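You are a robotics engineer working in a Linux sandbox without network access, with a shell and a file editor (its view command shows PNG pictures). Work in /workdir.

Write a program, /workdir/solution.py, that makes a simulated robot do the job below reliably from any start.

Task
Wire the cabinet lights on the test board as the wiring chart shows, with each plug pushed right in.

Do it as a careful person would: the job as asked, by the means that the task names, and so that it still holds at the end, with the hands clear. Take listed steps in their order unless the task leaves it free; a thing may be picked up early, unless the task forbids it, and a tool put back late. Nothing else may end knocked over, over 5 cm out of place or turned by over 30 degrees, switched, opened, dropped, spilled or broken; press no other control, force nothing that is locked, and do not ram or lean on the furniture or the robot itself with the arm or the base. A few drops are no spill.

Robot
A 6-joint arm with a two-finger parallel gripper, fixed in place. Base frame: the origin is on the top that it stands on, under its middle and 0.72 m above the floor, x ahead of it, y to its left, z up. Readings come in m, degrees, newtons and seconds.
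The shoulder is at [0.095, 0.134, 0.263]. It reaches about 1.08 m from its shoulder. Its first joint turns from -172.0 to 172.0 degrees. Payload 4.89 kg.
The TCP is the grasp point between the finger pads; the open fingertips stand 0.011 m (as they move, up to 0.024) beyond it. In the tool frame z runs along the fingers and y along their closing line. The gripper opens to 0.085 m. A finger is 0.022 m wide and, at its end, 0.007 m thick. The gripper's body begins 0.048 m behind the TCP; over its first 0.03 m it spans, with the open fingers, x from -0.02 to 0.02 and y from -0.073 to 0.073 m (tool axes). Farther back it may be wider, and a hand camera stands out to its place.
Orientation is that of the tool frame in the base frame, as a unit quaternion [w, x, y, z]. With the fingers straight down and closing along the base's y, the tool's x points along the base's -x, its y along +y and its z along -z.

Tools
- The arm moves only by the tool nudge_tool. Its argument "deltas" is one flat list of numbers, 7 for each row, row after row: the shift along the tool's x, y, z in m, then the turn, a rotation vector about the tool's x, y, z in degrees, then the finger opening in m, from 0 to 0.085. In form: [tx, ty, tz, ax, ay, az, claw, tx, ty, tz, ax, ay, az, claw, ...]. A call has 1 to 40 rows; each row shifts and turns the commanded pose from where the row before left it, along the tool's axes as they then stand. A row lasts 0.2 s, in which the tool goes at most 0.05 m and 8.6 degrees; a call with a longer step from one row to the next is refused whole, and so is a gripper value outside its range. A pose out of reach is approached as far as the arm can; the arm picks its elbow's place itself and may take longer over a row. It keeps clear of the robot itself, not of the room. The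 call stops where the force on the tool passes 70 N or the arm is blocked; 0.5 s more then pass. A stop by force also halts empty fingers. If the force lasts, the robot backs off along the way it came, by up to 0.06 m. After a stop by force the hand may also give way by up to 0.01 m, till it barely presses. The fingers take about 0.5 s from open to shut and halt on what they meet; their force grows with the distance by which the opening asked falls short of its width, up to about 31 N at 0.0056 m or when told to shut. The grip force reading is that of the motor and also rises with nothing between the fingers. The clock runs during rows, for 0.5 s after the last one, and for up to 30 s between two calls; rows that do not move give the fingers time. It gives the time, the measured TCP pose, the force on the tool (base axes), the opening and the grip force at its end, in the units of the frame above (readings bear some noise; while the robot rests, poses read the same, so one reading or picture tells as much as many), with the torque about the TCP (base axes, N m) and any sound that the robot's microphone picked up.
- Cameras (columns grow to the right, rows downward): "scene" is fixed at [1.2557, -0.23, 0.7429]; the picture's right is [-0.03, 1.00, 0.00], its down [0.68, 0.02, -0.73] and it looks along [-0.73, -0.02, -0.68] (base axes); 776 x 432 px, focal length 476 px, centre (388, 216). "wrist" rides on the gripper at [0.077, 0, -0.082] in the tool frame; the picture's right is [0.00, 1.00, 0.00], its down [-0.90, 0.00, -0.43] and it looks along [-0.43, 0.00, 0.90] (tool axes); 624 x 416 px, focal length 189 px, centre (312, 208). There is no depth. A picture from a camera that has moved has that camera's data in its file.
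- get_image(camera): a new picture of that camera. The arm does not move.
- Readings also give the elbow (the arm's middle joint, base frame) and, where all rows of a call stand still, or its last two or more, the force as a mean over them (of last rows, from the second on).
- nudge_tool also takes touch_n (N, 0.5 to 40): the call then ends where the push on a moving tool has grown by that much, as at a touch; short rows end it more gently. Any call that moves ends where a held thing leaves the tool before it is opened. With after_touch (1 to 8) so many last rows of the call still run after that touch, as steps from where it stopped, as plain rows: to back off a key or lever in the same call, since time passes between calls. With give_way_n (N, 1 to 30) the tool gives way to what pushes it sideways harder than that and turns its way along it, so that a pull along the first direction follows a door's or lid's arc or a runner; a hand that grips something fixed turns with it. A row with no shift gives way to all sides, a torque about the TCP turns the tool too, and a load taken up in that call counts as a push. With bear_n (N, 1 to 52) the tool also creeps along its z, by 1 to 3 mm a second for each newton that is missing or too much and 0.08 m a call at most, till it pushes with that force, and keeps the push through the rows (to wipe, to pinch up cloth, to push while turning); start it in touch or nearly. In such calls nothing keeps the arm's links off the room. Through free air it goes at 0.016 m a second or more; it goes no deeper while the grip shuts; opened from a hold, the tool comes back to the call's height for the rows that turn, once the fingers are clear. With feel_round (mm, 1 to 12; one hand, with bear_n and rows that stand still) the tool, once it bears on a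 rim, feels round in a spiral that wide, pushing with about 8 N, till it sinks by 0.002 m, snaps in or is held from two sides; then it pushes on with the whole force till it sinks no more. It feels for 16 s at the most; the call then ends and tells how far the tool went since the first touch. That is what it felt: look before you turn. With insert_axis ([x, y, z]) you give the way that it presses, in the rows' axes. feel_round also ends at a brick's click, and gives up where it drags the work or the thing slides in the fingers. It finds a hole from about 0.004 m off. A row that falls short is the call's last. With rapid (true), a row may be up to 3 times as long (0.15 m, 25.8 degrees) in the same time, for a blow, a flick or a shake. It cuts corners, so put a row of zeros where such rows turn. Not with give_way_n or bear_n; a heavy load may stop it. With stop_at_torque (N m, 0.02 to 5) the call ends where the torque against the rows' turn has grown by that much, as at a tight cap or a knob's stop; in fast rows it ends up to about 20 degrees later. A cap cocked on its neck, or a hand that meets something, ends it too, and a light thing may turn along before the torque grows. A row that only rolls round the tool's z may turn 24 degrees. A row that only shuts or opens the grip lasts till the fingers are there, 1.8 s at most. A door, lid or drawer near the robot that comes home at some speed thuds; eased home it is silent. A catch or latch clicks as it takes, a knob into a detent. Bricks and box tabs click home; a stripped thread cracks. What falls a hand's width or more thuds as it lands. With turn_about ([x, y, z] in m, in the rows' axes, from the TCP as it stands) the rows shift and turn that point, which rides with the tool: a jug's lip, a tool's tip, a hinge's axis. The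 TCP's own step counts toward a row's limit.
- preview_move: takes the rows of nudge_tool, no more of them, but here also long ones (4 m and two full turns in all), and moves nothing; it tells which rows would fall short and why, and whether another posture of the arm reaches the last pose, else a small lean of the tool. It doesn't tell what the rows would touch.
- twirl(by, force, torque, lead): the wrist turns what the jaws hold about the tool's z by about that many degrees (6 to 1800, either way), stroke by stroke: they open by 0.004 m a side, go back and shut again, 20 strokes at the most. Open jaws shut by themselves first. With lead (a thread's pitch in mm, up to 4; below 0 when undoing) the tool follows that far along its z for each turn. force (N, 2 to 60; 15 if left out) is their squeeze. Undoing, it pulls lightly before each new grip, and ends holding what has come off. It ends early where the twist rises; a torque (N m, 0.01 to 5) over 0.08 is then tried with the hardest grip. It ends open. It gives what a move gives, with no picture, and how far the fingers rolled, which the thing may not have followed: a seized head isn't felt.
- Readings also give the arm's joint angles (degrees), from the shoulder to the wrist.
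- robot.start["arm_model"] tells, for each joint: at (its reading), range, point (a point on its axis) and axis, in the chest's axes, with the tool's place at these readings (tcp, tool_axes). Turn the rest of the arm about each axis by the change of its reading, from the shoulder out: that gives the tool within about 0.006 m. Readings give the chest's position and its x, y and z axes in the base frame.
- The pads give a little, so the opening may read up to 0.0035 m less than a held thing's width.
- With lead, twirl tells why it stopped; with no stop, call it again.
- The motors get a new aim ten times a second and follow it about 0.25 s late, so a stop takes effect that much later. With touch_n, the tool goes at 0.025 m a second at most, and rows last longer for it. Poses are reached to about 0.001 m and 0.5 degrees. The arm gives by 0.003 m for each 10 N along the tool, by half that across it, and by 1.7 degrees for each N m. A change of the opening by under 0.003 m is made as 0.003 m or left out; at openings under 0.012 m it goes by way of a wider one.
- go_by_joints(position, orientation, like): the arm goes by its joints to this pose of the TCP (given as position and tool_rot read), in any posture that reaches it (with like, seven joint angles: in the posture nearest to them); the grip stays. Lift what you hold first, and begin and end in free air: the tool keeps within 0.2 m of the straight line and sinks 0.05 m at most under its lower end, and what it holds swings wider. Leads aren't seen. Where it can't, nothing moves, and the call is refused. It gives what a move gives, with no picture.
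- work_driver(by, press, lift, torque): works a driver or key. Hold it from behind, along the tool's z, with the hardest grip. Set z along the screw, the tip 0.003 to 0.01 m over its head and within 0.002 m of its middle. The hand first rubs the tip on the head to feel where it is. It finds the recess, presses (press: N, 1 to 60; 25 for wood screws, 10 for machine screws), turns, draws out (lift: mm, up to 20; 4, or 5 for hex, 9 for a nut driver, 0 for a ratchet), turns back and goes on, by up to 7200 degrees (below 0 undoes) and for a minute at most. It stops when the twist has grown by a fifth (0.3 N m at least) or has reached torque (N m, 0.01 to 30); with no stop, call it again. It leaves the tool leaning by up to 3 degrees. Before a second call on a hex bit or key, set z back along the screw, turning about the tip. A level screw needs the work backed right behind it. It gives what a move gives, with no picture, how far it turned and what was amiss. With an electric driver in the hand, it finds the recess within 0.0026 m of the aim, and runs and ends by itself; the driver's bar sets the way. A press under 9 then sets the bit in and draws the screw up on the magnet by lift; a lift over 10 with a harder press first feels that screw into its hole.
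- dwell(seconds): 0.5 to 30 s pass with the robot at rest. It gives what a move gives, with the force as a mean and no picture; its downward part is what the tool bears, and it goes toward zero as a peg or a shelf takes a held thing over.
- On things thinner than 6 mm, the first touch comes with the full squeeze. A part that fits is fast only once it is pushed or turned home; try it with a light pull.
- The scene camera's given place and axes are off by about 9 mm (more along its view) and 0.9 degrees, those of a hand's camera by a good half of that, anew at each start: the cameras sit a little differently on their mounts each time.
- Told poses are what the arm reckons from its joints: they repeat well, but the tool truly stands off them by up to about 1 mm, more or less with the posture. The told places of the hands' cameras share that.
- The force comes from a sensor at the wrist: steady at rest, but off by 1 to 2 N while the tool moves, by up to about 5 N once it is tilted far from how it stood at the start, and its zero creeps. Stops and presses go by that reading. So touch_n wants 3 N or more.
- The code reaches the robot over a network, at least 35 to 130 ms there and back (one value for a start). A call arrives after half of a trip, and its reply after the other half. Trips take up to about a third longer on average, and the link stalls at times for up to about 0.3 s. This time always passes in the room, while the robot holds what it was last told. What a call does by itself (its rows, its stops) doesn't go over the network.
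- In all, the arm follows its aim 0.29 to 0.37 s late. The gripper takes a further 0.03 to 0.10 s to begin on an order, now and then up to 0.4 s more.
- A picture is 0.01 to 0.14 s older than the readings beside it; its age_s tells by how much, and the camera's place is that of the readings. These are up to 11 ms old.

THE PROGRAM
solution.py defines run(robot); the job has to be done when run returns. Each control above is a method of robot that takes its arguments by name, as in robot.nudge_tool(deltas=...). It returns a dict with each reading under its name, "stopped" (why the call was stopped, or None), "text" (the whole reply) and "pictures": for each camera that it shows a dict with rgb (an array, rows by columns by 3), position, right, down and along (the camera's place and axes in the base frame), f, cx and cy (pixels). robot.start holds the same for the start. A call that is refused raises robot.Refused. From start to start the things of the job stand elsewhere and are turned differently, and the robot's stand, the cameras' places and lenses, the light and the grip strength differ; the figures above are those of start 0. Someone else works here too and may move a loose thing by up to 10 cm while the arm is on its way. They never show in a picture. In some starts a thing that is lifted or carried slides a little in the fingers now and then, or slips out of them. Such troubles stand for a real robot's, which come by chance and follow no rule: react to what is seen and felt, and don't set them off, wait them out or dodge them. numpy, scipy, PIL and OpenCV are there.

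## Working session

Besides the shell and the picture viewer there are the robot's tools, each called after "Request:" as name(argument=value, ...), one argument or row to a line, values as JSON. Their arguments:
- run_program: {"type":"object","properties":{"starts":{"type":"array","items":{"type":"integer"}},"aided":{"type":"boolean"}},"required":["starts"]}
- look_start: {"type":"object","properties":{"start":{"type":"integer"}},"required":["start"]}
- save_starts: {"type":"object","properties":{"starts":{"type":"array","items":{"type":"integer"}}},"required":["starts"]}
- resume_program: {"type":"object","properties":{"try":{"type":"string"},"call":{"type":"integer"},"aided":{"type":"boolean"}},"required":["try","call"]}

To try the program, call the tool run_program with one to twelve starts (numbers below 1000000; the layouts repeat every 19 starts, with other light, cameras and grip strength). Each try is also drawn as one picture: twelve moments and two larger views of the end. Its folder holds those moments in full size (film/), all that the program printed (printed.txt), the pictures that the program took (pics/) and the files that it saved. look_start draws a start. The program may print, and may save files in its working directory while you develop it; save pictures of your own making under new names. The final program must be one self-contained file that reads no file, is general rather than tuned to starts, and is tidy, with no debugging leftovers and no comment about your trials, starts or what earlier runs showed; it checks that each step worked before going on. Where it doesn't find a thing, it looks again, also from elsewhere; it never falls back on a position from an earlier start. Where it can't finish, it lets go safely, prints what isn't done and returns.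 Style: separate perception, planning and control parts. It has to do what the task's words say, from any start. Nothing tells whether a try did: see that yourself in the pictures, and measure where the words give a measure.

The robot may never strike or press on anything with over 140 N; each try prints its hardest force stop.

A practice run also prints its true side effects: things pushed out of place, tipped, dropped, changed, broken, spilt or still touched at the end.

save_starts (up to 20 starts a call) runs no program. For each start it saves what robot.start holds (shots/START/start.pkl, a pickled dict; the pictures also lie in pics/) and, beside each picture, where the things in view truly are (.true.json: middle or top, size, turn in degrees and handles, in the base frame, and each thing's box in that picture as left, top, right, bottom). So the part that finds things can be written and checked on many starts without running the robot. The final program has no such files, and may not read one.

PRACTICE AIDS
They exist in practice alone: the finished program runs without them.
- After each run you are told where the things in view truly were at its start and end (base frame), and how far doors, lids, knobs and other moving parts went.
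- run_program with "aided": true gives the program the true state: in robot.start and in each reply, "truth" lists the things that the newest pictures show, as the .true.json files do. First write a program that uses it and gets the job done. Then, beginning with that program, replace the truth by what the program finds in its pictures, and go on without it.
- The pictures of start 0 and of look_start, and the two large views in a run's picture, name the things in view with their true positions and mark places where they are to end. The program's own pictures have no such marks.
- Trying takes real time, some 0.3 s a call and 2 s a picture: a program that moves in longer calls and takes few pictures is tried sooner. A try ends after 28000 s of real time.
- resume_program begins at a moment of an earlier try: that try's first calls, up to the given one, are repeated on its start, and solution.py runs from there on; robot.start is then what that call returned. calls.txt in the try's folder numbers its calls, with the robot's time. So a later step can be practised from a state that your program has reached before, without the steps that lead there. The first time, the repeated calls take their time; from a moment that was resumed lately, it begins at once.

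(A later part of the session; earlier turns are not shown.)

View /workdir/w/a.png

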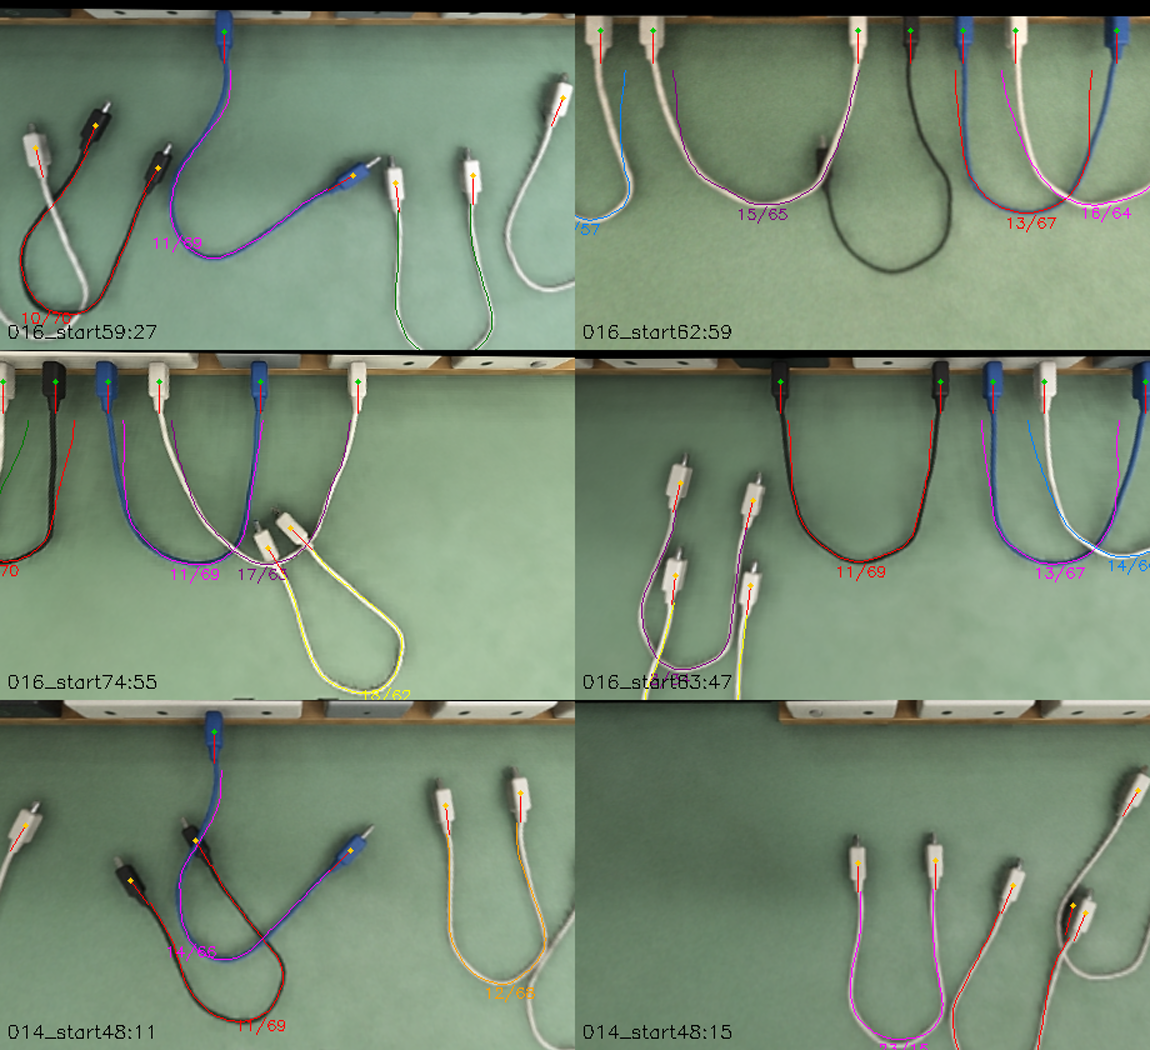

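```bash
cd /workdir; cat w/v6.py; python3 w/v6.py runs/020_start75 80 82 83 84 85 86; ls -la w/*.png; cat src/a_head.py src/d_plan.py src/f_skills.py
```

```text
from lib import *
L=load(sys.argv[1]+'/log.pkl'); ims=[]
for k in map(int,sys.argv[2:]):
    im=bgr(L[k]['pic']['rgb'])[60:330,130:-130].copy(); cv2.putText(im,str(k),(5,20),0,0.6,(0,0,255),2); ims.append(im)
mont(ims,3,scale=1.15)
-rw-r--r-- 1 agent agent 1258595 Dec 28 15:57 w/a.png
-rw-r--r-- 1 agent agent 3259865 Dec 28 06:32 w/m0.png
-rw-r--r-- 1 agent agent 3417317 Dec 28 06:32 w/m1.png
-rw-r--r-- 1 agent agent 3367813 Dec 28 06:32 w/m2.png
"""Wire the cabinet lights on the test board as the wiring chart shows.

Parts: job data, perception, planning, control, and the job itself.
Unless noted, places are in the board frame: its origin is on the table under the middle
of the dimmer's front face, x points out of the sockets, y along the board, z up.
"""
import itertools
from collections import Counter
from dataclasses import dataclass, replace
from functools import cached_property
from typing import Optional

import cv2
import numpy as np
from scipy import ndimage
from scipy.optimize import least_squares, linear_sum_assignment
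from scipy.spatial import cKDTree
from scipy.spatial.distance import cdist
from scipy.spatial.transform import Rotation

# ======================================================================================
# Job data
# ======================================================================================

CHART = (
    ("black", "POWER SUPPLY out", "DIMMER power"),
    ("blue", "MOTION SENSOR out", "DIMMER sensor"),
    ("white", "DIMMER sink", "A in"),
    ("white", "A out", "B in"),
    ("white", "B out", "C in"),
    ("white", "DIMMER stove", "D in"),
    ("white", "D out", "E in"),
)
PARTNER = {a: b for _, *ends in CHART for a, b in (ends, ends[::-1])}
SOCKET_COLOUR = {socket: colour for colour, *ends in CHART for socket in ends}
LEAD_COUNT = Counter(colour for colour, _, _ in CHART)
SOCKET_Y = {
    "C in": -0.396, "B out": -0.339, "B in": -0.301, "A out": -0.244, "A in": -0.206,
    "POWER SUPPLY out": -0.135, "DIMMER sink": -0.057, "DIMMER power": -0.019,
    "DIMMER sensor": 0.019, "DIMMER stove": 0.057, "MOTION SENSOR out": 0.130,
    "D in": 0.201, "D out": 0.239, "E in": 0.296,
}
SOCKET_Z = 0.026
# Middle, width and brightness of each module's top: C, B, A, supply, dimmer, sensor, D, E.
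MODULES = ((-0.415, 0.076, 0.9), (-0.320, 0.076, 0.9), (-0.225, 0.076, 0.9),
           (-0.135, 0.070, 0.2), (0.0, 0.164, 0.9), (0.130, 0.058, 0.55),
           (0.220, 0.076, 0.9), (0.315, 0.076, 0.9))
MODULE_BACK, MODULE_FRONT, MODULE_TOP = -0.078, -0.002, 0.040
BOARD_BACK, BOARD_ENDS = -0.112, (-0.465, 0.385)

PLUG_HALF_WIDTH, PLUG_HALF_LENGTH, RELIEF_LENGTH = 0.006, 0.013, 0.010
PIN_LENGTH = {"white": 0.010, "black": 0.010, "blue": 0.014}
PIN_RADIUS = {"white": 0.00275, "black": 0.00275, "blue": 0.00175}
# How far from the socket a seated plug's body is seen to end, and the leeway on that.
SEATED_SHOULDER = {"white": 0.0243, "black": 0.0238, "blue": 0.0238}
SEATED_TOLERANCE = 0.0008
CORD_RADIUS, CORD_LENGTH = 0.0018, 0.288
PLUG_OUTLINE = ((-0.013, -0.007), (-0.013, 0.007), (0.013, 0.007), (0.013, -0.007))
UNPAIRED = 40.0

FINGER_REACH, FINGER_HALF_WIDTH, FINGER_THICKNESS = 0.024, 0.011, 0.007
OPENING = 0.021
CAMERA_ON_HAND = np.array([0.077, 0.0, -0.082])

UP = np.array([0.0, 0.0, 1.0])


def turn_z(angle):
    return Rotation.from_rotvec(angle * UP).as_matrix()


def heading(angle):
    """Level unit vector(s) at the given angle(s)."""
    return np.stack([np.cos(angle), np.sin(angle)], -1)


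def wrap(angle):
    return (angle + np.pi) % (2 * np.pi) - np.pi


@dataclass
class Frame:
    """Where the board frame lies in the robot's base frame."""
    x: float = 0.0
    y: float = 0.0
    yaw: float = 0.0

    def to_base(self, point, axes):
        turn = turn_z(self.yaw)
        return turn @ point + (self.x, self.y, 0.0), turn @ axes

    def from_base(self, point, axes):
        turn = turn_z(-self.yaw)
        return turn @ (np.asarray(point) - (self.x, self.y, 0.0)), turn @ axes


@dataclass
class Hand:
    """A pose of the TCP. The camera's side of the hand faces away from yaw; lean tips the
    fingers from straight down toward the camera's side, roll tips them sideways."""
    place: np.ndarray
    yaw: float = 0.0
    lean: float = 0.0
    roll: float = 0.0

    def __post_init__(self):
        self.place = np.array(self.place, float)

    @property
    def axes(self):
        return Rotation.from_euler("ZXY", (self.yaw, self.roll, np.pi + self.lean)).as_matrix()

    @classmethod
    def from_axes(cls, place, axes):
        yaw, roll, lean = Rotation.from_matrix(axes).as_euler("ZXY")
        return cls(place, yaw, wrap(lean - np.pi), roll)

    def shifted(self, x=0.0, y=0.0, z=0.0):
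        return replace(self, place=self.place + (x, y, z))

    def stepped(self, x=0.0, y=0.0, z=0.0):
        """Shifted along the tool's own axes."""
        return self.shifted(*self.axes @ (x, y, z))

    def at_height(self, z):
        return self.shifted(z=z - self.place[2])




# ======================================================================================
# Planning
# ======================================================================================

CARRY_HEIGHT, HALF_BASELINE = 0.042, 0.05
USUAL_LEAN, FIRM_LEAN = np.radians([20, 8])


def leans_and_rolls(best_lean):
    """The ways to tip the hand, from the best one to those that only serve to reach."""
    ways = [(lean, 0) for lean in (0, 8, 20, 30, 38)]
    ways += [(lean, side * roll) for roll in (7, 13, 19, 25) for lean in (15, 0) for side in (1, -1)]
    return sorted(np.radians(ways), key=lambda way: abs(way[0] - best_lean) + 10 * abs(way[1]))


@dataclass
class Move:
    """Bring a plug to a socket or, without a socket, back to the table."""
    cost: float
    plug: Plug
    socket: Optional[str]


@dataclass
class Grip:
    """Where the hand takes a plug, and how the plug then sits in it."""
    hand: Hand
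    lean: float
    hold: np.ndarray

    @classmethod
    def on(cls, plug, lean, roll, floor):
        """The fingers stay behind the plug's front and above floor."""
        hand = Hand(plug.place, plug.yaw, lean - plug.pitch, roll)
        tip = np.array([0.0055 - PLUG_HALF_LENGTH + FINGER_HALF_WIDTH * np.cos(lean), 0.0,
                        0.0015 - PLUG_HALF_WIDTH + FINGER_HALF_WIDTH * np.sin(lean)])
        hand = hand.stepped(*tip @ Hand(tip, 0.0, lean).axes - (0.0, 0.0, FINGER_REACH))
        slope = hand.axes[2]
        lowest = (hand.place[2] + FINGER_REACH * slope[2]
                  - abs(slope[:2]) @ (FINGER_HALF_WIDTH, OPENING / 2 + FINGER_THICKNESS))
        hand = hand.stepped(z=max(floor - lowest, 0.0) / slope[2])
        rolled_up = PLUG_HALF_WIDTH * (abs(np.sin(roll)) + np.cos(roll) - 1)
        return cls(hand, lean, (plug.place - hand.place) @ hand.axes - (0.0, 0.0, rolled_up))

    def taken_at(self, hand):
        """The grip as it comes out if the fingers shut at this pose instead."""
        shift = (hand.place - self.hand.place) @ self.hand.axes
        return Grip(hand, self.lean, self.hold - shift * (1, 0, 1))

    def placing(self, place, yaw=0.0):
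        """The hand's pose with the plug level and its middle at this place."""
        return Hand(place, yaw, self.lean).stepped(*-self.hold)

    def plug_place(self, hand):
        return hand.stepped(*self.hold).place


def clear_of_board(hand):
    """Whether the open fingers stay in front of the modules at this pose."""
    corners = itertools.product((-FINGER_HALF_WIDTH, FINGER_HALF_WIDTH), (-0.03, 0.03), (-0.025, FINGER_REACH))
    return all(hand.stepped(*corner).place[0] > 0.0 for corner in corners)


def close_view(plug, lean, variant):
    """A pose before the board, of several variants, from either side of which a plug shows well."""
    yaw, change = np.arctan(np.tan(plug.yaw)), 0.015 * (variant % 3)
    hand = Grip.on(replace(plug, yaw=yaw), lean, 0.0, 0.0).hand.stepped(x=change - 0.06, z=-0.07 - change)
    return hand.shifted(x=max(0.03 + HALF_BASELINE * abs(np.sin(yaw)) - hand.place[0], 0.0))


def way_to(grip, place):
    """The hand's poses from a grip over the other things and down to a place for the plug."""
    above = grip.placing((*place[:2], CARRY_HEIGHT))
    return [grip.hand.at_height(max(above.place[2], grip.hand.place[2] + 0.012)), above, grip.placing(place)]


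def before_socket(socket, gap):
    """The place of a plug's middle with its pin's tip this far before a socket."""
    return Plug.seated(socket, PIN_LENGTH[SOCKET_COLOUR[socket]] + gap).place


def body_points(plug):
    return plug.at(patch((-0.020, 0.020), (0.0, 0.0), 0.004).tolist()
                   + patch((-0.012, 0.012), (0.005, 0.005), 0.004).tolist())[:, :2]


def surroundings(bench, plug, own_stretch=0.04):
    """Points on the other plugs, and on all cords but the stretch next to this plug."""
    bodies = [body_points(other) for other in bench.plugs if other is not plug]
    cords = [lead.cord for lead in bench.leads if plug not in lead.plugs]
    if lead := bench.lead_of(plug):
        cords.append(lead.seen_from(plug)[1][round(own_stretch / 0.004):])
    return (np.concatenate(part + [np.empty((0, 2))]) for part in (bodies, cords))


def crowding(bench, plug, pose=None):
    """What is in the fingers' way at a plug: "plug", "cord across", "cord beside" or None."""
    def within(points, start, end, half_width):
        along, across = (pose or plug).local(points).T
        return ((along > start) & (along < end) & (abs(across) < half_width)).any()

    bodies, cords = surroundings(bench, plug)
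    span = OPENING / 2 + FINGER_THICKNESS
    if within(bodies, -0.011, 0.015, span + 0.001):
        return "plug"
    if within(cords, -0.012, PLUG_HALF_LENGTH + RELIEF_LENGTH + 0.004, PLUG_HALF_WIDTH):
        return "cord across"
    if within(cords, -0.014, 0.018, span + 0.004):
        return "cord beside"
    return None


def hanging_loop(sockets):
    """About the course that a cord takes between two sockets."""
    y, other_y = (SOCKET_Y[socket] for socket in sockets)
    start, part = 2 * PLUG_HALF_LENGTH + RELIEF_LENGTH, np.linspace(0, 1, 60)[:, None]
    reach = start + (CORD_LENGTH - 0.45 * abs(y - other_y)) / 1.55
    corners = np.array([(start, y), (reach, y), (reach, other_y), (start, other_y)])
    return sum(weight * part ** k * (1 - part) ** (3 - k) * corners[k] for k, weight in enumerate((1, 3, 3, 1)))


def untwisted(lead):
    """A lead's plugs in the order along the board that leaves its cord without a twist."""
    first, second = lead.plugs
    steps = np.diff(lead.cord[::3], axis=0)
    angles = np.unwrap(np.r_[first.yaw, np.arctan2(steps[:, 1], steps[:, 0]), second.yaw + np.pi])
    return (first, second) if angles[-1] - second.yaw > 0 else (second, first)


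def missing_links(bench):
    """The rows of the chart for which no lead is seen between the two sockets."""
    wired = [{plug.socket for plug in lead.plugs} for lead in bench.leads]
    return [row for row in CHART if set(row[1:]) not in wired]


def possible_moves(bench):
    """The moves that bring the wiring nearer to the chart, each with how risky it is."""
    hindrance = {"plug": 12.0, "cord across": 9.0, "cord beside": 1.0, None: 0.0}
    seated = bench.seated
    for lead in bench.leads:
        for plug, other in (lead.plugs, lead.plugs[::-1]):
            goal = PARTNER.get(other.socket)
            if goal and goal not in seated and not plug.socket:
                yield Move(hindrance[crowding(bench, plug)] - 6.0, plug, goal)
            if goal and plug.socket != goal and (plug.socket or goal in seated) and lead.certainty > 20:
                yield Move(20.0, plug if plug.socket else other, None)
    for colour in LEAD_COUNT:
        leads = [lead for lead in bench.leads
                 if all(plug.colour == colour and not plug.socket for plug in lead.plugs)]
        links = [sorted(ends, key=SOCKET_Y.get) for shade, *ends in CHART
                 if shade == colour and not seated.keys() & ends]
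        if not leads or not links:
            continue
        apart = np.subtract.outer([sum(plug.place[1] for plug in lead.plugs) for lead in leads],
                                  [sum(map(SOCKET_Y.get, ends)) for ends in links])
        for i, k in zip(*linear_sum_assignment(apart ** 2)):
            lead, sockets = leads[i], links[k]
            loop, plugs = hanging_loop(sockets), untwisted(lead)
            covered = sum(ramp(cdist(loop, body_points(plug)).min(), 0.025, 0.008)
                          for plug in bench.loose if plug not in plugs)
            for side, plug, other, socket in zip((-1, 1), plugs, plugs[::-1], sockets):
                room = side * (SOCKET_Y[socket] - other.place[1])
                yield Move(hindrance[crowding(bench, plug)] + 0.4 * hindrance[crowding(bench, other)]
                           + 3.0 * covered + 3.0 * ramp(room, 0.06, 0.01) + 4.0 * (lead.certainty < 10),
                           plug, socket)


def free_spot(bench, plug):
    """A place near a plug's own where it can be laid down clear of everything else."""
    spots = level_grid((0.07, 0.2), (plug.place[1] - 0.06, plug.place[1] + 0.06), PLUG_HALF_WIDTH, 0.01)
    spots = spots.reshape(-1, 3)
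    others = np.concatenate([*surroundings(bench, plug, 0.15), [(1.0, 0.0)]])
    room = np.minimum(cdist(spots[:, :2], others).min(1), 0.035)
    return spots[(room - 0.1 * np.linalg.norm(spots - plug.place, axis=1)).argmax()]


def out_of_the_way(places):
    """How far places lie outside the part of the table where plugs are easy to take."""
    return np.linalg.norm(places - np.clip(places, (0.05, -0.43), (0.19, 0.32)), axis=-1)


def pinch_on(point, yaw, lean, roll):
    """The hand's pose with its shut fingertips on the table at a point."""
    return Hand((*point, FINGER_HALF_WIDTH * np.sin(lean)), yaw, lean, roll).stepped(z=-FINGER_REACH)


def plan_tug(bench, plug):
    """A free bit of a plug's cord, its direction, and the way to draw it to free the plug."""
    cord = plug.trace.courses[plug.trace.costs.argmin()]
    others = np.concatenate([*surroundings(bench, plug, 0.15), [(1.0, 0.0)]])
    picks = np.arange(3, 26)
    room = np.minimum(cdist(cord[picks], others).min(1), 0.02)
    room -= 0.1 * out_of_the_way(cord[picks]) + (cord[picks, 0] < 0.035)
    best = picks[(room - 0.0002 * picks).argmax()]
    along = cord[best + 2] - cord[best - 2]
    yaw, turns = np.arctan2(along[1], along[0]), np.radians(np.arange(-180, 180, 30))
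    ways = 0.04 * heading(yaw + turns)
    return cord[best], yaw, ways[(abs(turns) + 80 * out_of_the_way(plug.place[:2] + ways)).argmin()]


def plan_haul(plug):
    """Like plan_tug, to draw the unseen far end of a plug's cord out to where it shows."""
    cord = plug.trace.courses[plug.trace.costs.argmin()]
    along = cord[-5] - cord[-9]
    yaw, turns = np.arctan2(along[1], along[0]), np.radians(np.arange(-90, 91, 30))
    ways = -0.05 * heading(yaw + turns)
    return cord[-7], yaw, ways[(abs(turns) + 80 * out_of_the_way(cord[-7] + ways)).argmin()]



# ======================================================================================
# Control: handling plugs
# ======================================================================================

class Hands:
    """Takes plugs, pushes them into sockets and lays them down."""

    SEARCH = 0.003 * np.array([(0, 0), (0, -1), (0, 1), (-1, 0), (1, 0), (0, -2), (0, 2),
                               (-1, -1), (1, -1), (-1, 1), (1, 1)])
    STIFFNESS, HARDEST_PUSH, CORD_PULL = 3300.0, 55.0, 7.0

    def __init__(self, arm):
        self.arm, self.offsets, self.tight = arm, {}, set()

    def holds_plug(self):
        return self.arm.opening == 0 and 0.008 < self.arm.width < 0.014

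    def approach(self, socket):
        """Where a plug is brought to before it is pushed into a socket."""
        return before_socket(socket, 0.008) + self.socket_offset(socket)

    def choose_grip(self, plug, socket, crowded):
        """The best grip with which the arm can bring a plug to a socket, or None.

        Among cords the fingers stay above them, and then hold firmly only if nearly upright."""
        goal = self.approach(socket)
        for lean, roll in leans_and_rolls(FIRM_LEAN if crowded or socket in self.tight else USUAL_LEAN):
            grip = Grip.on(plug, lean, roll, 0.004 if crowded else 0.0015)
            end = grip.placing(goal).shifted(x=-0.03)
            way = [grip.hand.stepped(z=-0.04), grip.hand.stepped(z=0.003), *way_to(grip, goal)]
            if clear_of_board(grip.hand) and self.arm.reaches(way + [end, end.stepped(z=-0.04)]):
                return grip
        return None

    def take(self, grip):
        """Shuts the fingers on a plug, a little higher if they land on something.

        Gives the grip as it came out, or None with the hand open and up again."""
        arm = self.arm
        if arm.move(grip.hand.stepped(z=-0.04), OPENING) and arm.go(grip.hand.stepped(z=-0.016), touch_n=6):
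            if not arm.move(grip.hand, step=0.005, touch_n=5):
                arm.move(arm.pose.stepped(z=-0.001))
            if np.linalg.norm(arm.pose.place - grip.hand.place) < 0.004:
                arm.grasp(0.0)
                if self.holds_plug():
                    return grip.taken_at(arm.pose)
        self.let_go()
        return None

    def relax(self):
        """Takes the load off the hand where it is."""
        arm = self.arm
        arm.follow(arm.leg(arm.pose, step=0.004), arm.leg(arm.pose), pressing=True)

    def let_go(self):
        arm = self.arm
        arm.grasp(OPENING)
        arm.move(arm.target.stepped(z=-0.04))

    def carry(self, grip, socket):
        """Brings the held plug before a socket, or back again if a cord goes taut on the way."""
        arm, way = self.arm, way_to(grip, self.approach(socket))
        arrived = arm.go(*way, touch_n=self.CORD_PULL)
        if not arrived and self.holds_plug():
            arm.go(way[0].at_height(arm.target.place[2]), way[0])
        return arrived and self.holds_plug()

    def lay_down(self, grip, spot):
        """Puts the held plug on the table, or just lets go if none is held."""
        arm = self.arm
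        if self.holds_plug():
            above = grip.placing((*spot[:2], CARRY_HEIGHT))
            arm.go(arm.target.at_height(above.place[2]), above, above.shifted(z=-0.015),
                   touch_n=self.CORD_PULL)
        self.put_down()

    def put_down(self):
        """Lowers a held plug till it touches something, and lets go."""
        if self.holds_plug():
            self.arm.move(self.arm.target.at_height(FINGER_REACH + 0.003), step=0.005, touch_n=4)
        self.let_go()

    def socket_offset(self, socket):
        """How far a socket is expected off its nominal place, going by those already filled."""
        weights = {other: np.exp(-abs(SOCKET_Y[other] - SOCKET_Y[socket]) / 0.15) for other in self.offsets}
        total = sum(weight * self.offsets[other] for other, weight in weights.items())
        return total / (sum(weights.values()) + 0.5) + np.zeros(3)

    def insert(self, grip, socket):
        """Finds the socket with the held plug and pushes the plug in.

        Tells whether the plug was left there; if not, it is still held, clear of the socket."""
        arm = self.arm
        for aside in self.SEARCH:
            mouth = before_socket(socket, 0.0) + self.socket_offset(socket) + (0.0, *aside)
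            arm.follow(arm.leg(grip.placing(mouth).shifted(x=0.004), step=0.01),
                       arm.leg(grip.placing(mouth).shifted(x=0.003)))
            outcome = self.push(grip, mouth[0], PIN_LENGTH[SOCKET_COLOUR[socket]])
            #DBG dbg('push', socket, aside, outcome)
            if outcome != "in" and self.holds_plug():
                self.draw_back(grip, mouth[0] + (0.004 if outcome == "missed" else 0.012))
            if outcome == "in" or not self.holds_plug():
                self.relax()
                offset = grip.plug_place(arm.pose) - Plug.seated(socket).place
                if outcome == "in" and np.linalg.norm(offset) < 0.0025:
                    self.offsets[socket] = offset
                #DBG dbg('offset', socket, np.round(offset * 1000, 1))
                self.let_go()
                return True
            if outcome == "jammed":
                self.tight.add(socket)
                break
        return False

    def advance(self, step):
        """Pushes the held plug a step toward the board; tells whether it is still held."""
        arm = self.arm
        return arm.move(arm.target.shifted(x=-step), step=0.002, pressing=True) and self.holds_plug()

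    def push(self, grip, mouth, pin_length):
        """Pushes in short steps till the plug is "in", has "missed" the hole or is "jammed"."""
        arm, depth, step, firm = self.arm, -0.003, 0.008, np.inf
        arm.heard, idle = "", arm.force[0]
        while self.advance(step):
            last, depth = depth, mouth - grip.plug_place(arm.pose)[0]
            force, still = arm.force[0] - idle, depth - last < 0.0005
            if "snap" in arm.heard:
                if still and force > firm:
                    break
                firm, step = min(firm, force + 4.0), 0.0025
            elif (depth < 0.001 and force > 9) or (depth < 0.004 and force > 20 and still):
                return "missed"
            else:
                step = 0.0035
            step = min(step, (self.HARDEST_PUSH - force) / self.STIFFNESS)
            if step < 0.001 or depth > pin_length + 0.004:
                break
        return "in" if "snap" in arm.heard else "jammed"

    def press_home(self, grip, force):
        """Takes a plug that stands a little out of its socket and presses it in."""
        arm, grip = self.arm, self.take(grip)
        if grip:
            idle = arm.force[0]
            while (self.advance(0.003) and arm.force[0] - idle < force
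                   and grip.plug_place(arm.pose)[0] > PLUG_HALF_LENGTH - 0.004):
                pass
            self.relax()
            self.let_go()

    def draw_back(self, grip, x):
        """Pulls the held plug straight back till its middle is at x."""
        arm = self.arm
        for _ in range(4):
            short = x - grip.plug_place(arm.pose)[0]
            if short < 0.0015:
                break
            goal = arm.pose.place[0] + min(short, 0.012) + max(-arm.force[0], 0.0) / self.STIFFNESS
            arm.move(arm.target.shifted(x=goal - arm.target.place[0]), step=0.004, pressing=True)

    def tug(self, point, yaw, way):
        """Pinches a cord on the table and draws it along the table."""
        arm = self.arm
        pinches = (pinch_on(point, yaw, lean, roll) for lean, roll in leans_and_rolls(0.0))
        pinch = next((hand for hand in filter(clear_of_board, pinches)
                      if arm.reaches([hand.shifted(z=0.05), hand.shifted(z=-0.003), hand.shifted(*way)])), None)
        #DBG dbg('tug', pinch, way)
        if not pinch:
            return
        if arm.move(pinch.shifted(z=0.05), 0.016) and arm.go(pinch.shifted(z=0.012), touch_n=6):
            arm.move(pinch.shifted(z=-0.002), step=0.003, touch_n=4)
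            arm.move(arm.pose.shifted(z=0.001))
            arm.grasp(0.0)
            raised = arm.target.shifted(z=0.002)
            arm.follow(arm.leg(raised), arm.leg(raised.shifted(*way), step=0.005), touch_n=6)
        self.let_go()
```

```bash
cd /workdir; sed -n 505,580p runs/020_start75/dbg.txt | cut -c1-220; ls runs/020_start75 runs/020_start75/film; cat src/z_dbg.py mk.sh
```

```text
bench 14 bla DIMMER power-POWER SUPPLY out 8/72 | blu DIMMER sensor-MOTION SENSOR out 6/74 | whi A out-B in 4/76 | whi B out-C in 5/75 | whi DIMMER stove-D in 6/74 | whi D out-E in 4/76 | whi DIMMER sink-A in 13/67 
  mv t585.0 [25.2, -395.6, 70.2] ylr 0.1 29.9 0.0 off [-0.4, 0.4, -0.3] F [0.4, 0.2, -0.8] w 0.0207  
  pic 77 wrist
gap C in 0.4
  mv t586.5 [44.1, -338.7, 76.6] ylr -0.0 20.0 0.1 off [-0.2, 0.3, -0.0] F [0.7, -0.1, -0.9] w 0.0207  
  pic 78 wrist
gap B out -0.25
  mv t587.8 [44.1, -301.0, 76.5] ylr -0.0 20.0 0.1 off [-0.2, 0.0, -0.1] F [0.5, -0.1, -0.3] w 0.0207  
  pic 79 wrist
gap B in 0.4
  mv t589.2 [44.5, -243.6, 76.3] ylr -0.0 20.0 0.1 off [0.2, 0.4, -0.3] F [0.6, -0.3, -0.9] w 0.0207  
  pic 80 wrist
gap A out 0.15
  mv t590.5 [44.6, -206.3, 76.1] ylr -0.0 20.0 0.1 off [0.3, -0.3, -0.5] F [-0.1, -0.3, -0.3] w 0.0207  
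  pic 81 wrist
gap A in -0.15
  mv t591.9 [64.7, -134.6, 88.2] ylr 0.0 8.1 0.1 off [-0.2, 0.4, 0.1] F [0.3, 0.0, -0.3] w 0.0207  
  pic 82 wrist
gap POWER SUPPLY out 0.1
  mv t593.4 [44.7, -57.3, 76.7] ylr -0.1 19.8 -0.2 off [0.4, -0.3, 0.1] F [0.6, -0.5, -0.2] w 0.0207  
  pic 83 wrist
gap DIMMER sink -0.14
  mv t594.7 [44.3, -19.6, 76.3] ylr 0.1 19.8 -0.3 off [0.0, -0.6, -0.3] F [0.5, -0.4, -0.7] w 0.0207  
  pic 84 wrist
gap DIMMER power 0.2
  mv t596.1 [44.2, 13.5, 73.2] ylr -0.1 19.9 -1.2 off [-0.1, -5.5, -3.4] F [0.2, -18.3, -4.1] w 0.0228  
  mv t598.0 [43.4, 17.4, 75.3] ylr -0.2 20.3 -0.3 off [-0.9, -1.6, -1.3] F [-0.4, -25.4, -6.1] w 0.024  
  pic 85 wrist
gap DIMMER sensor -0.14
  mv t599.4 [41.2, 26.5, 63.3] ylr -0.3 20.6 -5.4 off [-3.1, -30.5, -13.3] F [0.5, -21.4, -3.4] w 0.0324 stopped in row 2: the force on the tool passed its limit at 84 N (the readings are from after the stop); the comman
  mv t600.8 [40.2, 26.6, 61.8] ylr -0.2 20.4 -4.0 off [-4.1, -30.4, -14.8] F [-0.8, -23.7, -3.3] w 0.0309 stopped in row 3: the force on the tool passed its limit at 84 N (the readings are from after the stop); the comma
  pic 86 wrist
gap DIMMER stove -0.3
  mv t602.4 [39.6, 31.3, 55.6] ylr -0.3 20.5 -6.6 off [-4.7, -98.7, -21.0] F [0.2, -27.4, -1.7] w 0.0339 stopped in row 3: the force on the tool passed its limit at 94 N (the readings are from after the stop); the comman
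  mv t603.7 [39.0, 30.0, 50.7] ylr -0.2 20.6 -5.1 off [-5.3, -100.0, -25.9] F [-0.2, -27.3, -0.7] w 0.0309 stopped in row 4: the force on the tool passed its limit at 81 N (the readings are from after the stop); the comm
  pic 87 wrist
gap MOTION SENSOR out -0.26
  mv t604.8 [38.3, 31.6, 48.1] ylr 0.2 21.0 -8.4 off [-6.0, -169.4, -28.5] F [1.3, -25.8, 1.1] w 0.0324 stopped in row 2: the force on the tool passed its limit at 92 N (the readings are from after the stop); the command
  mv t606.2 [37.8, 28.8, 48.2] ylr 0.1 20.9 -4.8 off [-6.5, -172.2, -28.4] F [1.8, -19.0, -0.8] w 0.0321 stopped in row 4: the force on the tool passed its limit at 99 N (the readings are from after the stop); the comman
  pic 88 wrist
gap D in 4.59
  mv t607.4 [37.9, 28.5, 46.5] ylr 0.1 20.8 -7.6 off [-4.4, -172.5, -38.9] F [3.3, -18.4, 0.1] w 0.0312 stopped in row 3: the force on the tool passed its limit at 79 N (the readings are from after the stop); the command
  mv t608.5 [37.7, 27.1, 46.2] ylr -0.2 21.1 -7.2 off [-0.2, -1.4, -0.3] F [0.5, -23.2, 0.0] w 0.024  
  mv t610.1 [49.0, 25.9, 77.2] ylr 0.2 21.4 -7.9 off [-3.1, -7.5, -6.4] F [-2.5, -35.8, -10.5] w 0.0255  
  mv t611.1 [44.9, 32.3, 65.7] ylr -0.0 21.3 -11.0 off [0.6, -168.7, -10.9] F [-1.4, -29.3, -4.4] w 0.0327 stopped in row 3: the force on the tool passed its limit at 94 N (the readings are from after the stop); the comm
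  mv t612.5 [42.7, 32.7, 56.4] ylr -0.5 20.9 -5.6 off [-1.6, -168.3, -20.2] F [-0.9, -29.8, -1.1] w 0.0333 stopped in row 5: the force on the tool passed its limit at 81 N (the readings are from after the stop); the comm
  pic 89 wrist
gap D in 1.7
  mv t613.8 [39.1, 33.1, 49.4] ylr -0.1 21.0 -8.8 off [-0.3, -167.9, -36.0] F [0.0, -25.0, -1.9] w 0.0336 stopped in row 3: the force on the tool passed its limit at 81 N (the readings are from after the stop); the comma
  mv t615.6 [39.4, 31.6, 49.3] ylr -0.2 20.9 -9.1 off [0.3, -1.5, -0.1] F [0.9, -33.4, -0.3] w 0.0249  
  mv t616.5 [50.5, 30.3, 78.1] ylr -0.2 21.1 -9.7 off [-3.0, -8.5, -8.2] F [-4.2, -49.0, -14.7] w 0.0261  
  mv t617.5 [47.4, 32.8, 69.6] ylr -0.1 21.5 -11.8 off [3.1, -168.2, -7.0] F [3.4, -26.4, -6.1] w 0.0324 stopped in row 2: the force on the tool passed its limit at 91 N (the readings are from after the stop); the comman
  mv t619.0 [43.7, 34.6, 59.8] ylr -0.2 20.5 -5.6 off [-0.6, -166.4, -16.8] F [-1.0, -27.9, -3.3] w 0.0339 stopped in row 5: the force on the tool passed its limit at 79 N (the readings are from after the stop); the comm
  pic 90 wrist
gap D in 4.59
  mv t620.1 [40.3, 38.7, 52.8] ylr 0.0 20.8 -8.9 off [-2.0, -162.3, -32.6] F [-0.6, -30.7, -1.6] w 0.0336 stopped in row 3: the force on the tool passed its limit at 92 N (the readings are from after the stop); the comma
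  mv t621.3 [41.8, 47.8, 56.5] ylr 0.2 20.7 -7.2 off [1.5, 9.1, 3.7] F [0.7, -2.8, -0.8] w 0.0216  {'heard': 'pop'}
  mv t622.2 [55.8, 52.8, 93.4] ylr 0.0 20.5 -7.0 off [1.3, 8.3, 3.7] F [0.2, 0.0, -0.6] w 0.0213  
  mv t624.4 [43.9, 295.4, 76.6] ylr 0.2 20.1 -0.3 off [-0.4, -0.6, -0.0] F [0.1, 0.2, -0.2] w 0.0213  
  pic 91 wrist
gap E in -0.04
  mv t625.9 [64.7, 239.2, 89.1] ylr 0.2 8.0 0.1 off [-0.2, 0.2, 1.0] F [0.3, 0.7, -0.1] w 0.0213  
  pic 92 wrist
gap D out -0.11
  mv t627.3 [44.0, 201.2, 76.9] ylr 0.1 20.0 0.4 off [-0.3, 0.2, 0.3] F [0.5, 0.0, -0.6] w 0.0213  
  pic 93 wrist
gap D in -0.29
  mv t628.8 [44.4, 130.5, 76.4] ylr 0.1 20.0 -0.1 off [0.1, 0.5, -0.2] F [0.4, 0.3, -0.9] w 0.0213  
  pic 94 wrist
gap MOTION SENSOR out -0.3
  mv t630.4 [43.9, 56.8, 76.5] ylr 0.1 20.0 -0.1 off [-0.4, -0.2, -0.1] F [0.3, 0.4, -0.4] w 0.0213  
  pic 95 wrist
gap DIMMER stove 1.5
  mv t631.5 [38.7, 56.5, 85.6] ylr 0.0 20.0 -0.1 off [-0.5, -0.5, 0.2] F [0.5, 0.4, -0.8] w 0.0213  
  mv t633.4 [31.2, 57.2, 62.7] ylr 0.2 20.0 -0.2 off [0.2, 0.2, -0.1] F [0.2, -0.1, 0.1] w 0.0213  
  mv t634.9 [25.5, 57.0, 47.8] ylr 0.1 20.0 -0.1 off [-0.0, 0.0, -0.0] F [0.5, 0.1, -0.4] w 0.0213  
runs/020_start75:
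calls.txt
dbg.txt
film
film.png
log.pkl
pics
printed.txt
solution.py

runs/020_start75/film:
00_0s.png
01_34s.png
02_69s.png
03_95s.png
04_140s.png
05_195s.png
06_277s.png
07_389s.png
08_536s.png
09_630s.png
10_737s.png
11_826s.png


import pickle as _pickle, time as _time
_LOG=[]; _TXT=open('dbg.txt','w')
def dbg(*a): print(' '.join(map(str,a)).replace('np.float64',''),file=_TXT,flush=True)
def dbg_move(arm):
    m=arm.reading; p=arm.pose; t=arm.target
    extra={k:v for k,v in m.items() if k in ('heard',)}
    dbg('  mv t%.1f'%m['t'],np.round(p.place*1000,1).tolist(),'ylr %.1f %.1f %.1f'%tuple(np.degrees([p.yaw,p.lean,p.roll])),'off',np.round((p.place-t.place)*1000,1).tolist(),'F',np.round(arm.force,1).tolist(),'w',m['width'],m['stopped'] or '',extra or '')
def dbg_picture(arm,picture,camera):
    _LOG.append(dict(pic={k:v for k,v in picture.items()},cam=camera,frame=(arm.frame.x,arm.frame.y,arm.frame.yaw),mount=np.array(arm.mount),read={k:v for k,v in arm.reading.items() if k not in('pictures','text','arm_model')},tag=None))
    dbg('  pic',len(_LOG)-1,camera)
def dbg_tag(*a): _LOG[-1]['tag']=a
def dbg_save():
    for e in _LOG:
        if isinstance(e['pic']['rgb'],np.ndarray) and e['pic']['rgb'].ndim==3: e['pic']['rgb']=cv2.imencode('.png',e['pic']['rgb'])[1].tobytes()
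    _pickle.dump(_LOG,open('log.pkl','wb'))
def dbg_bench(b):
    dbg_tag('glance',list(b.seated))
    nm=lambda p: p.socket or '(%.0f,%.0f)'%tuple(p.place[:2]*1000)
    dbg('bench',len(b.plugs),' | '.join('%s %s-%s %.0f/%.0f'%(l.plugs[0].colour[:3],nm(l.plugs[0]),nm(l.plugs[1]),l.cost,l.certainty) for l in b.leads), 'UNPAIRED %s'%[p.colour+nm(p) for p in b.plugs if not b.lead_of(p)] if 2*len(b.leads)!=len(b.plugs) else '')
#!/bin/bash
./build.sh $1 src/a_head.py src/b_board.py src/c_leads.py src/d_plan.py src/e_arm.py src/f_skills.py src/g_job.py
```

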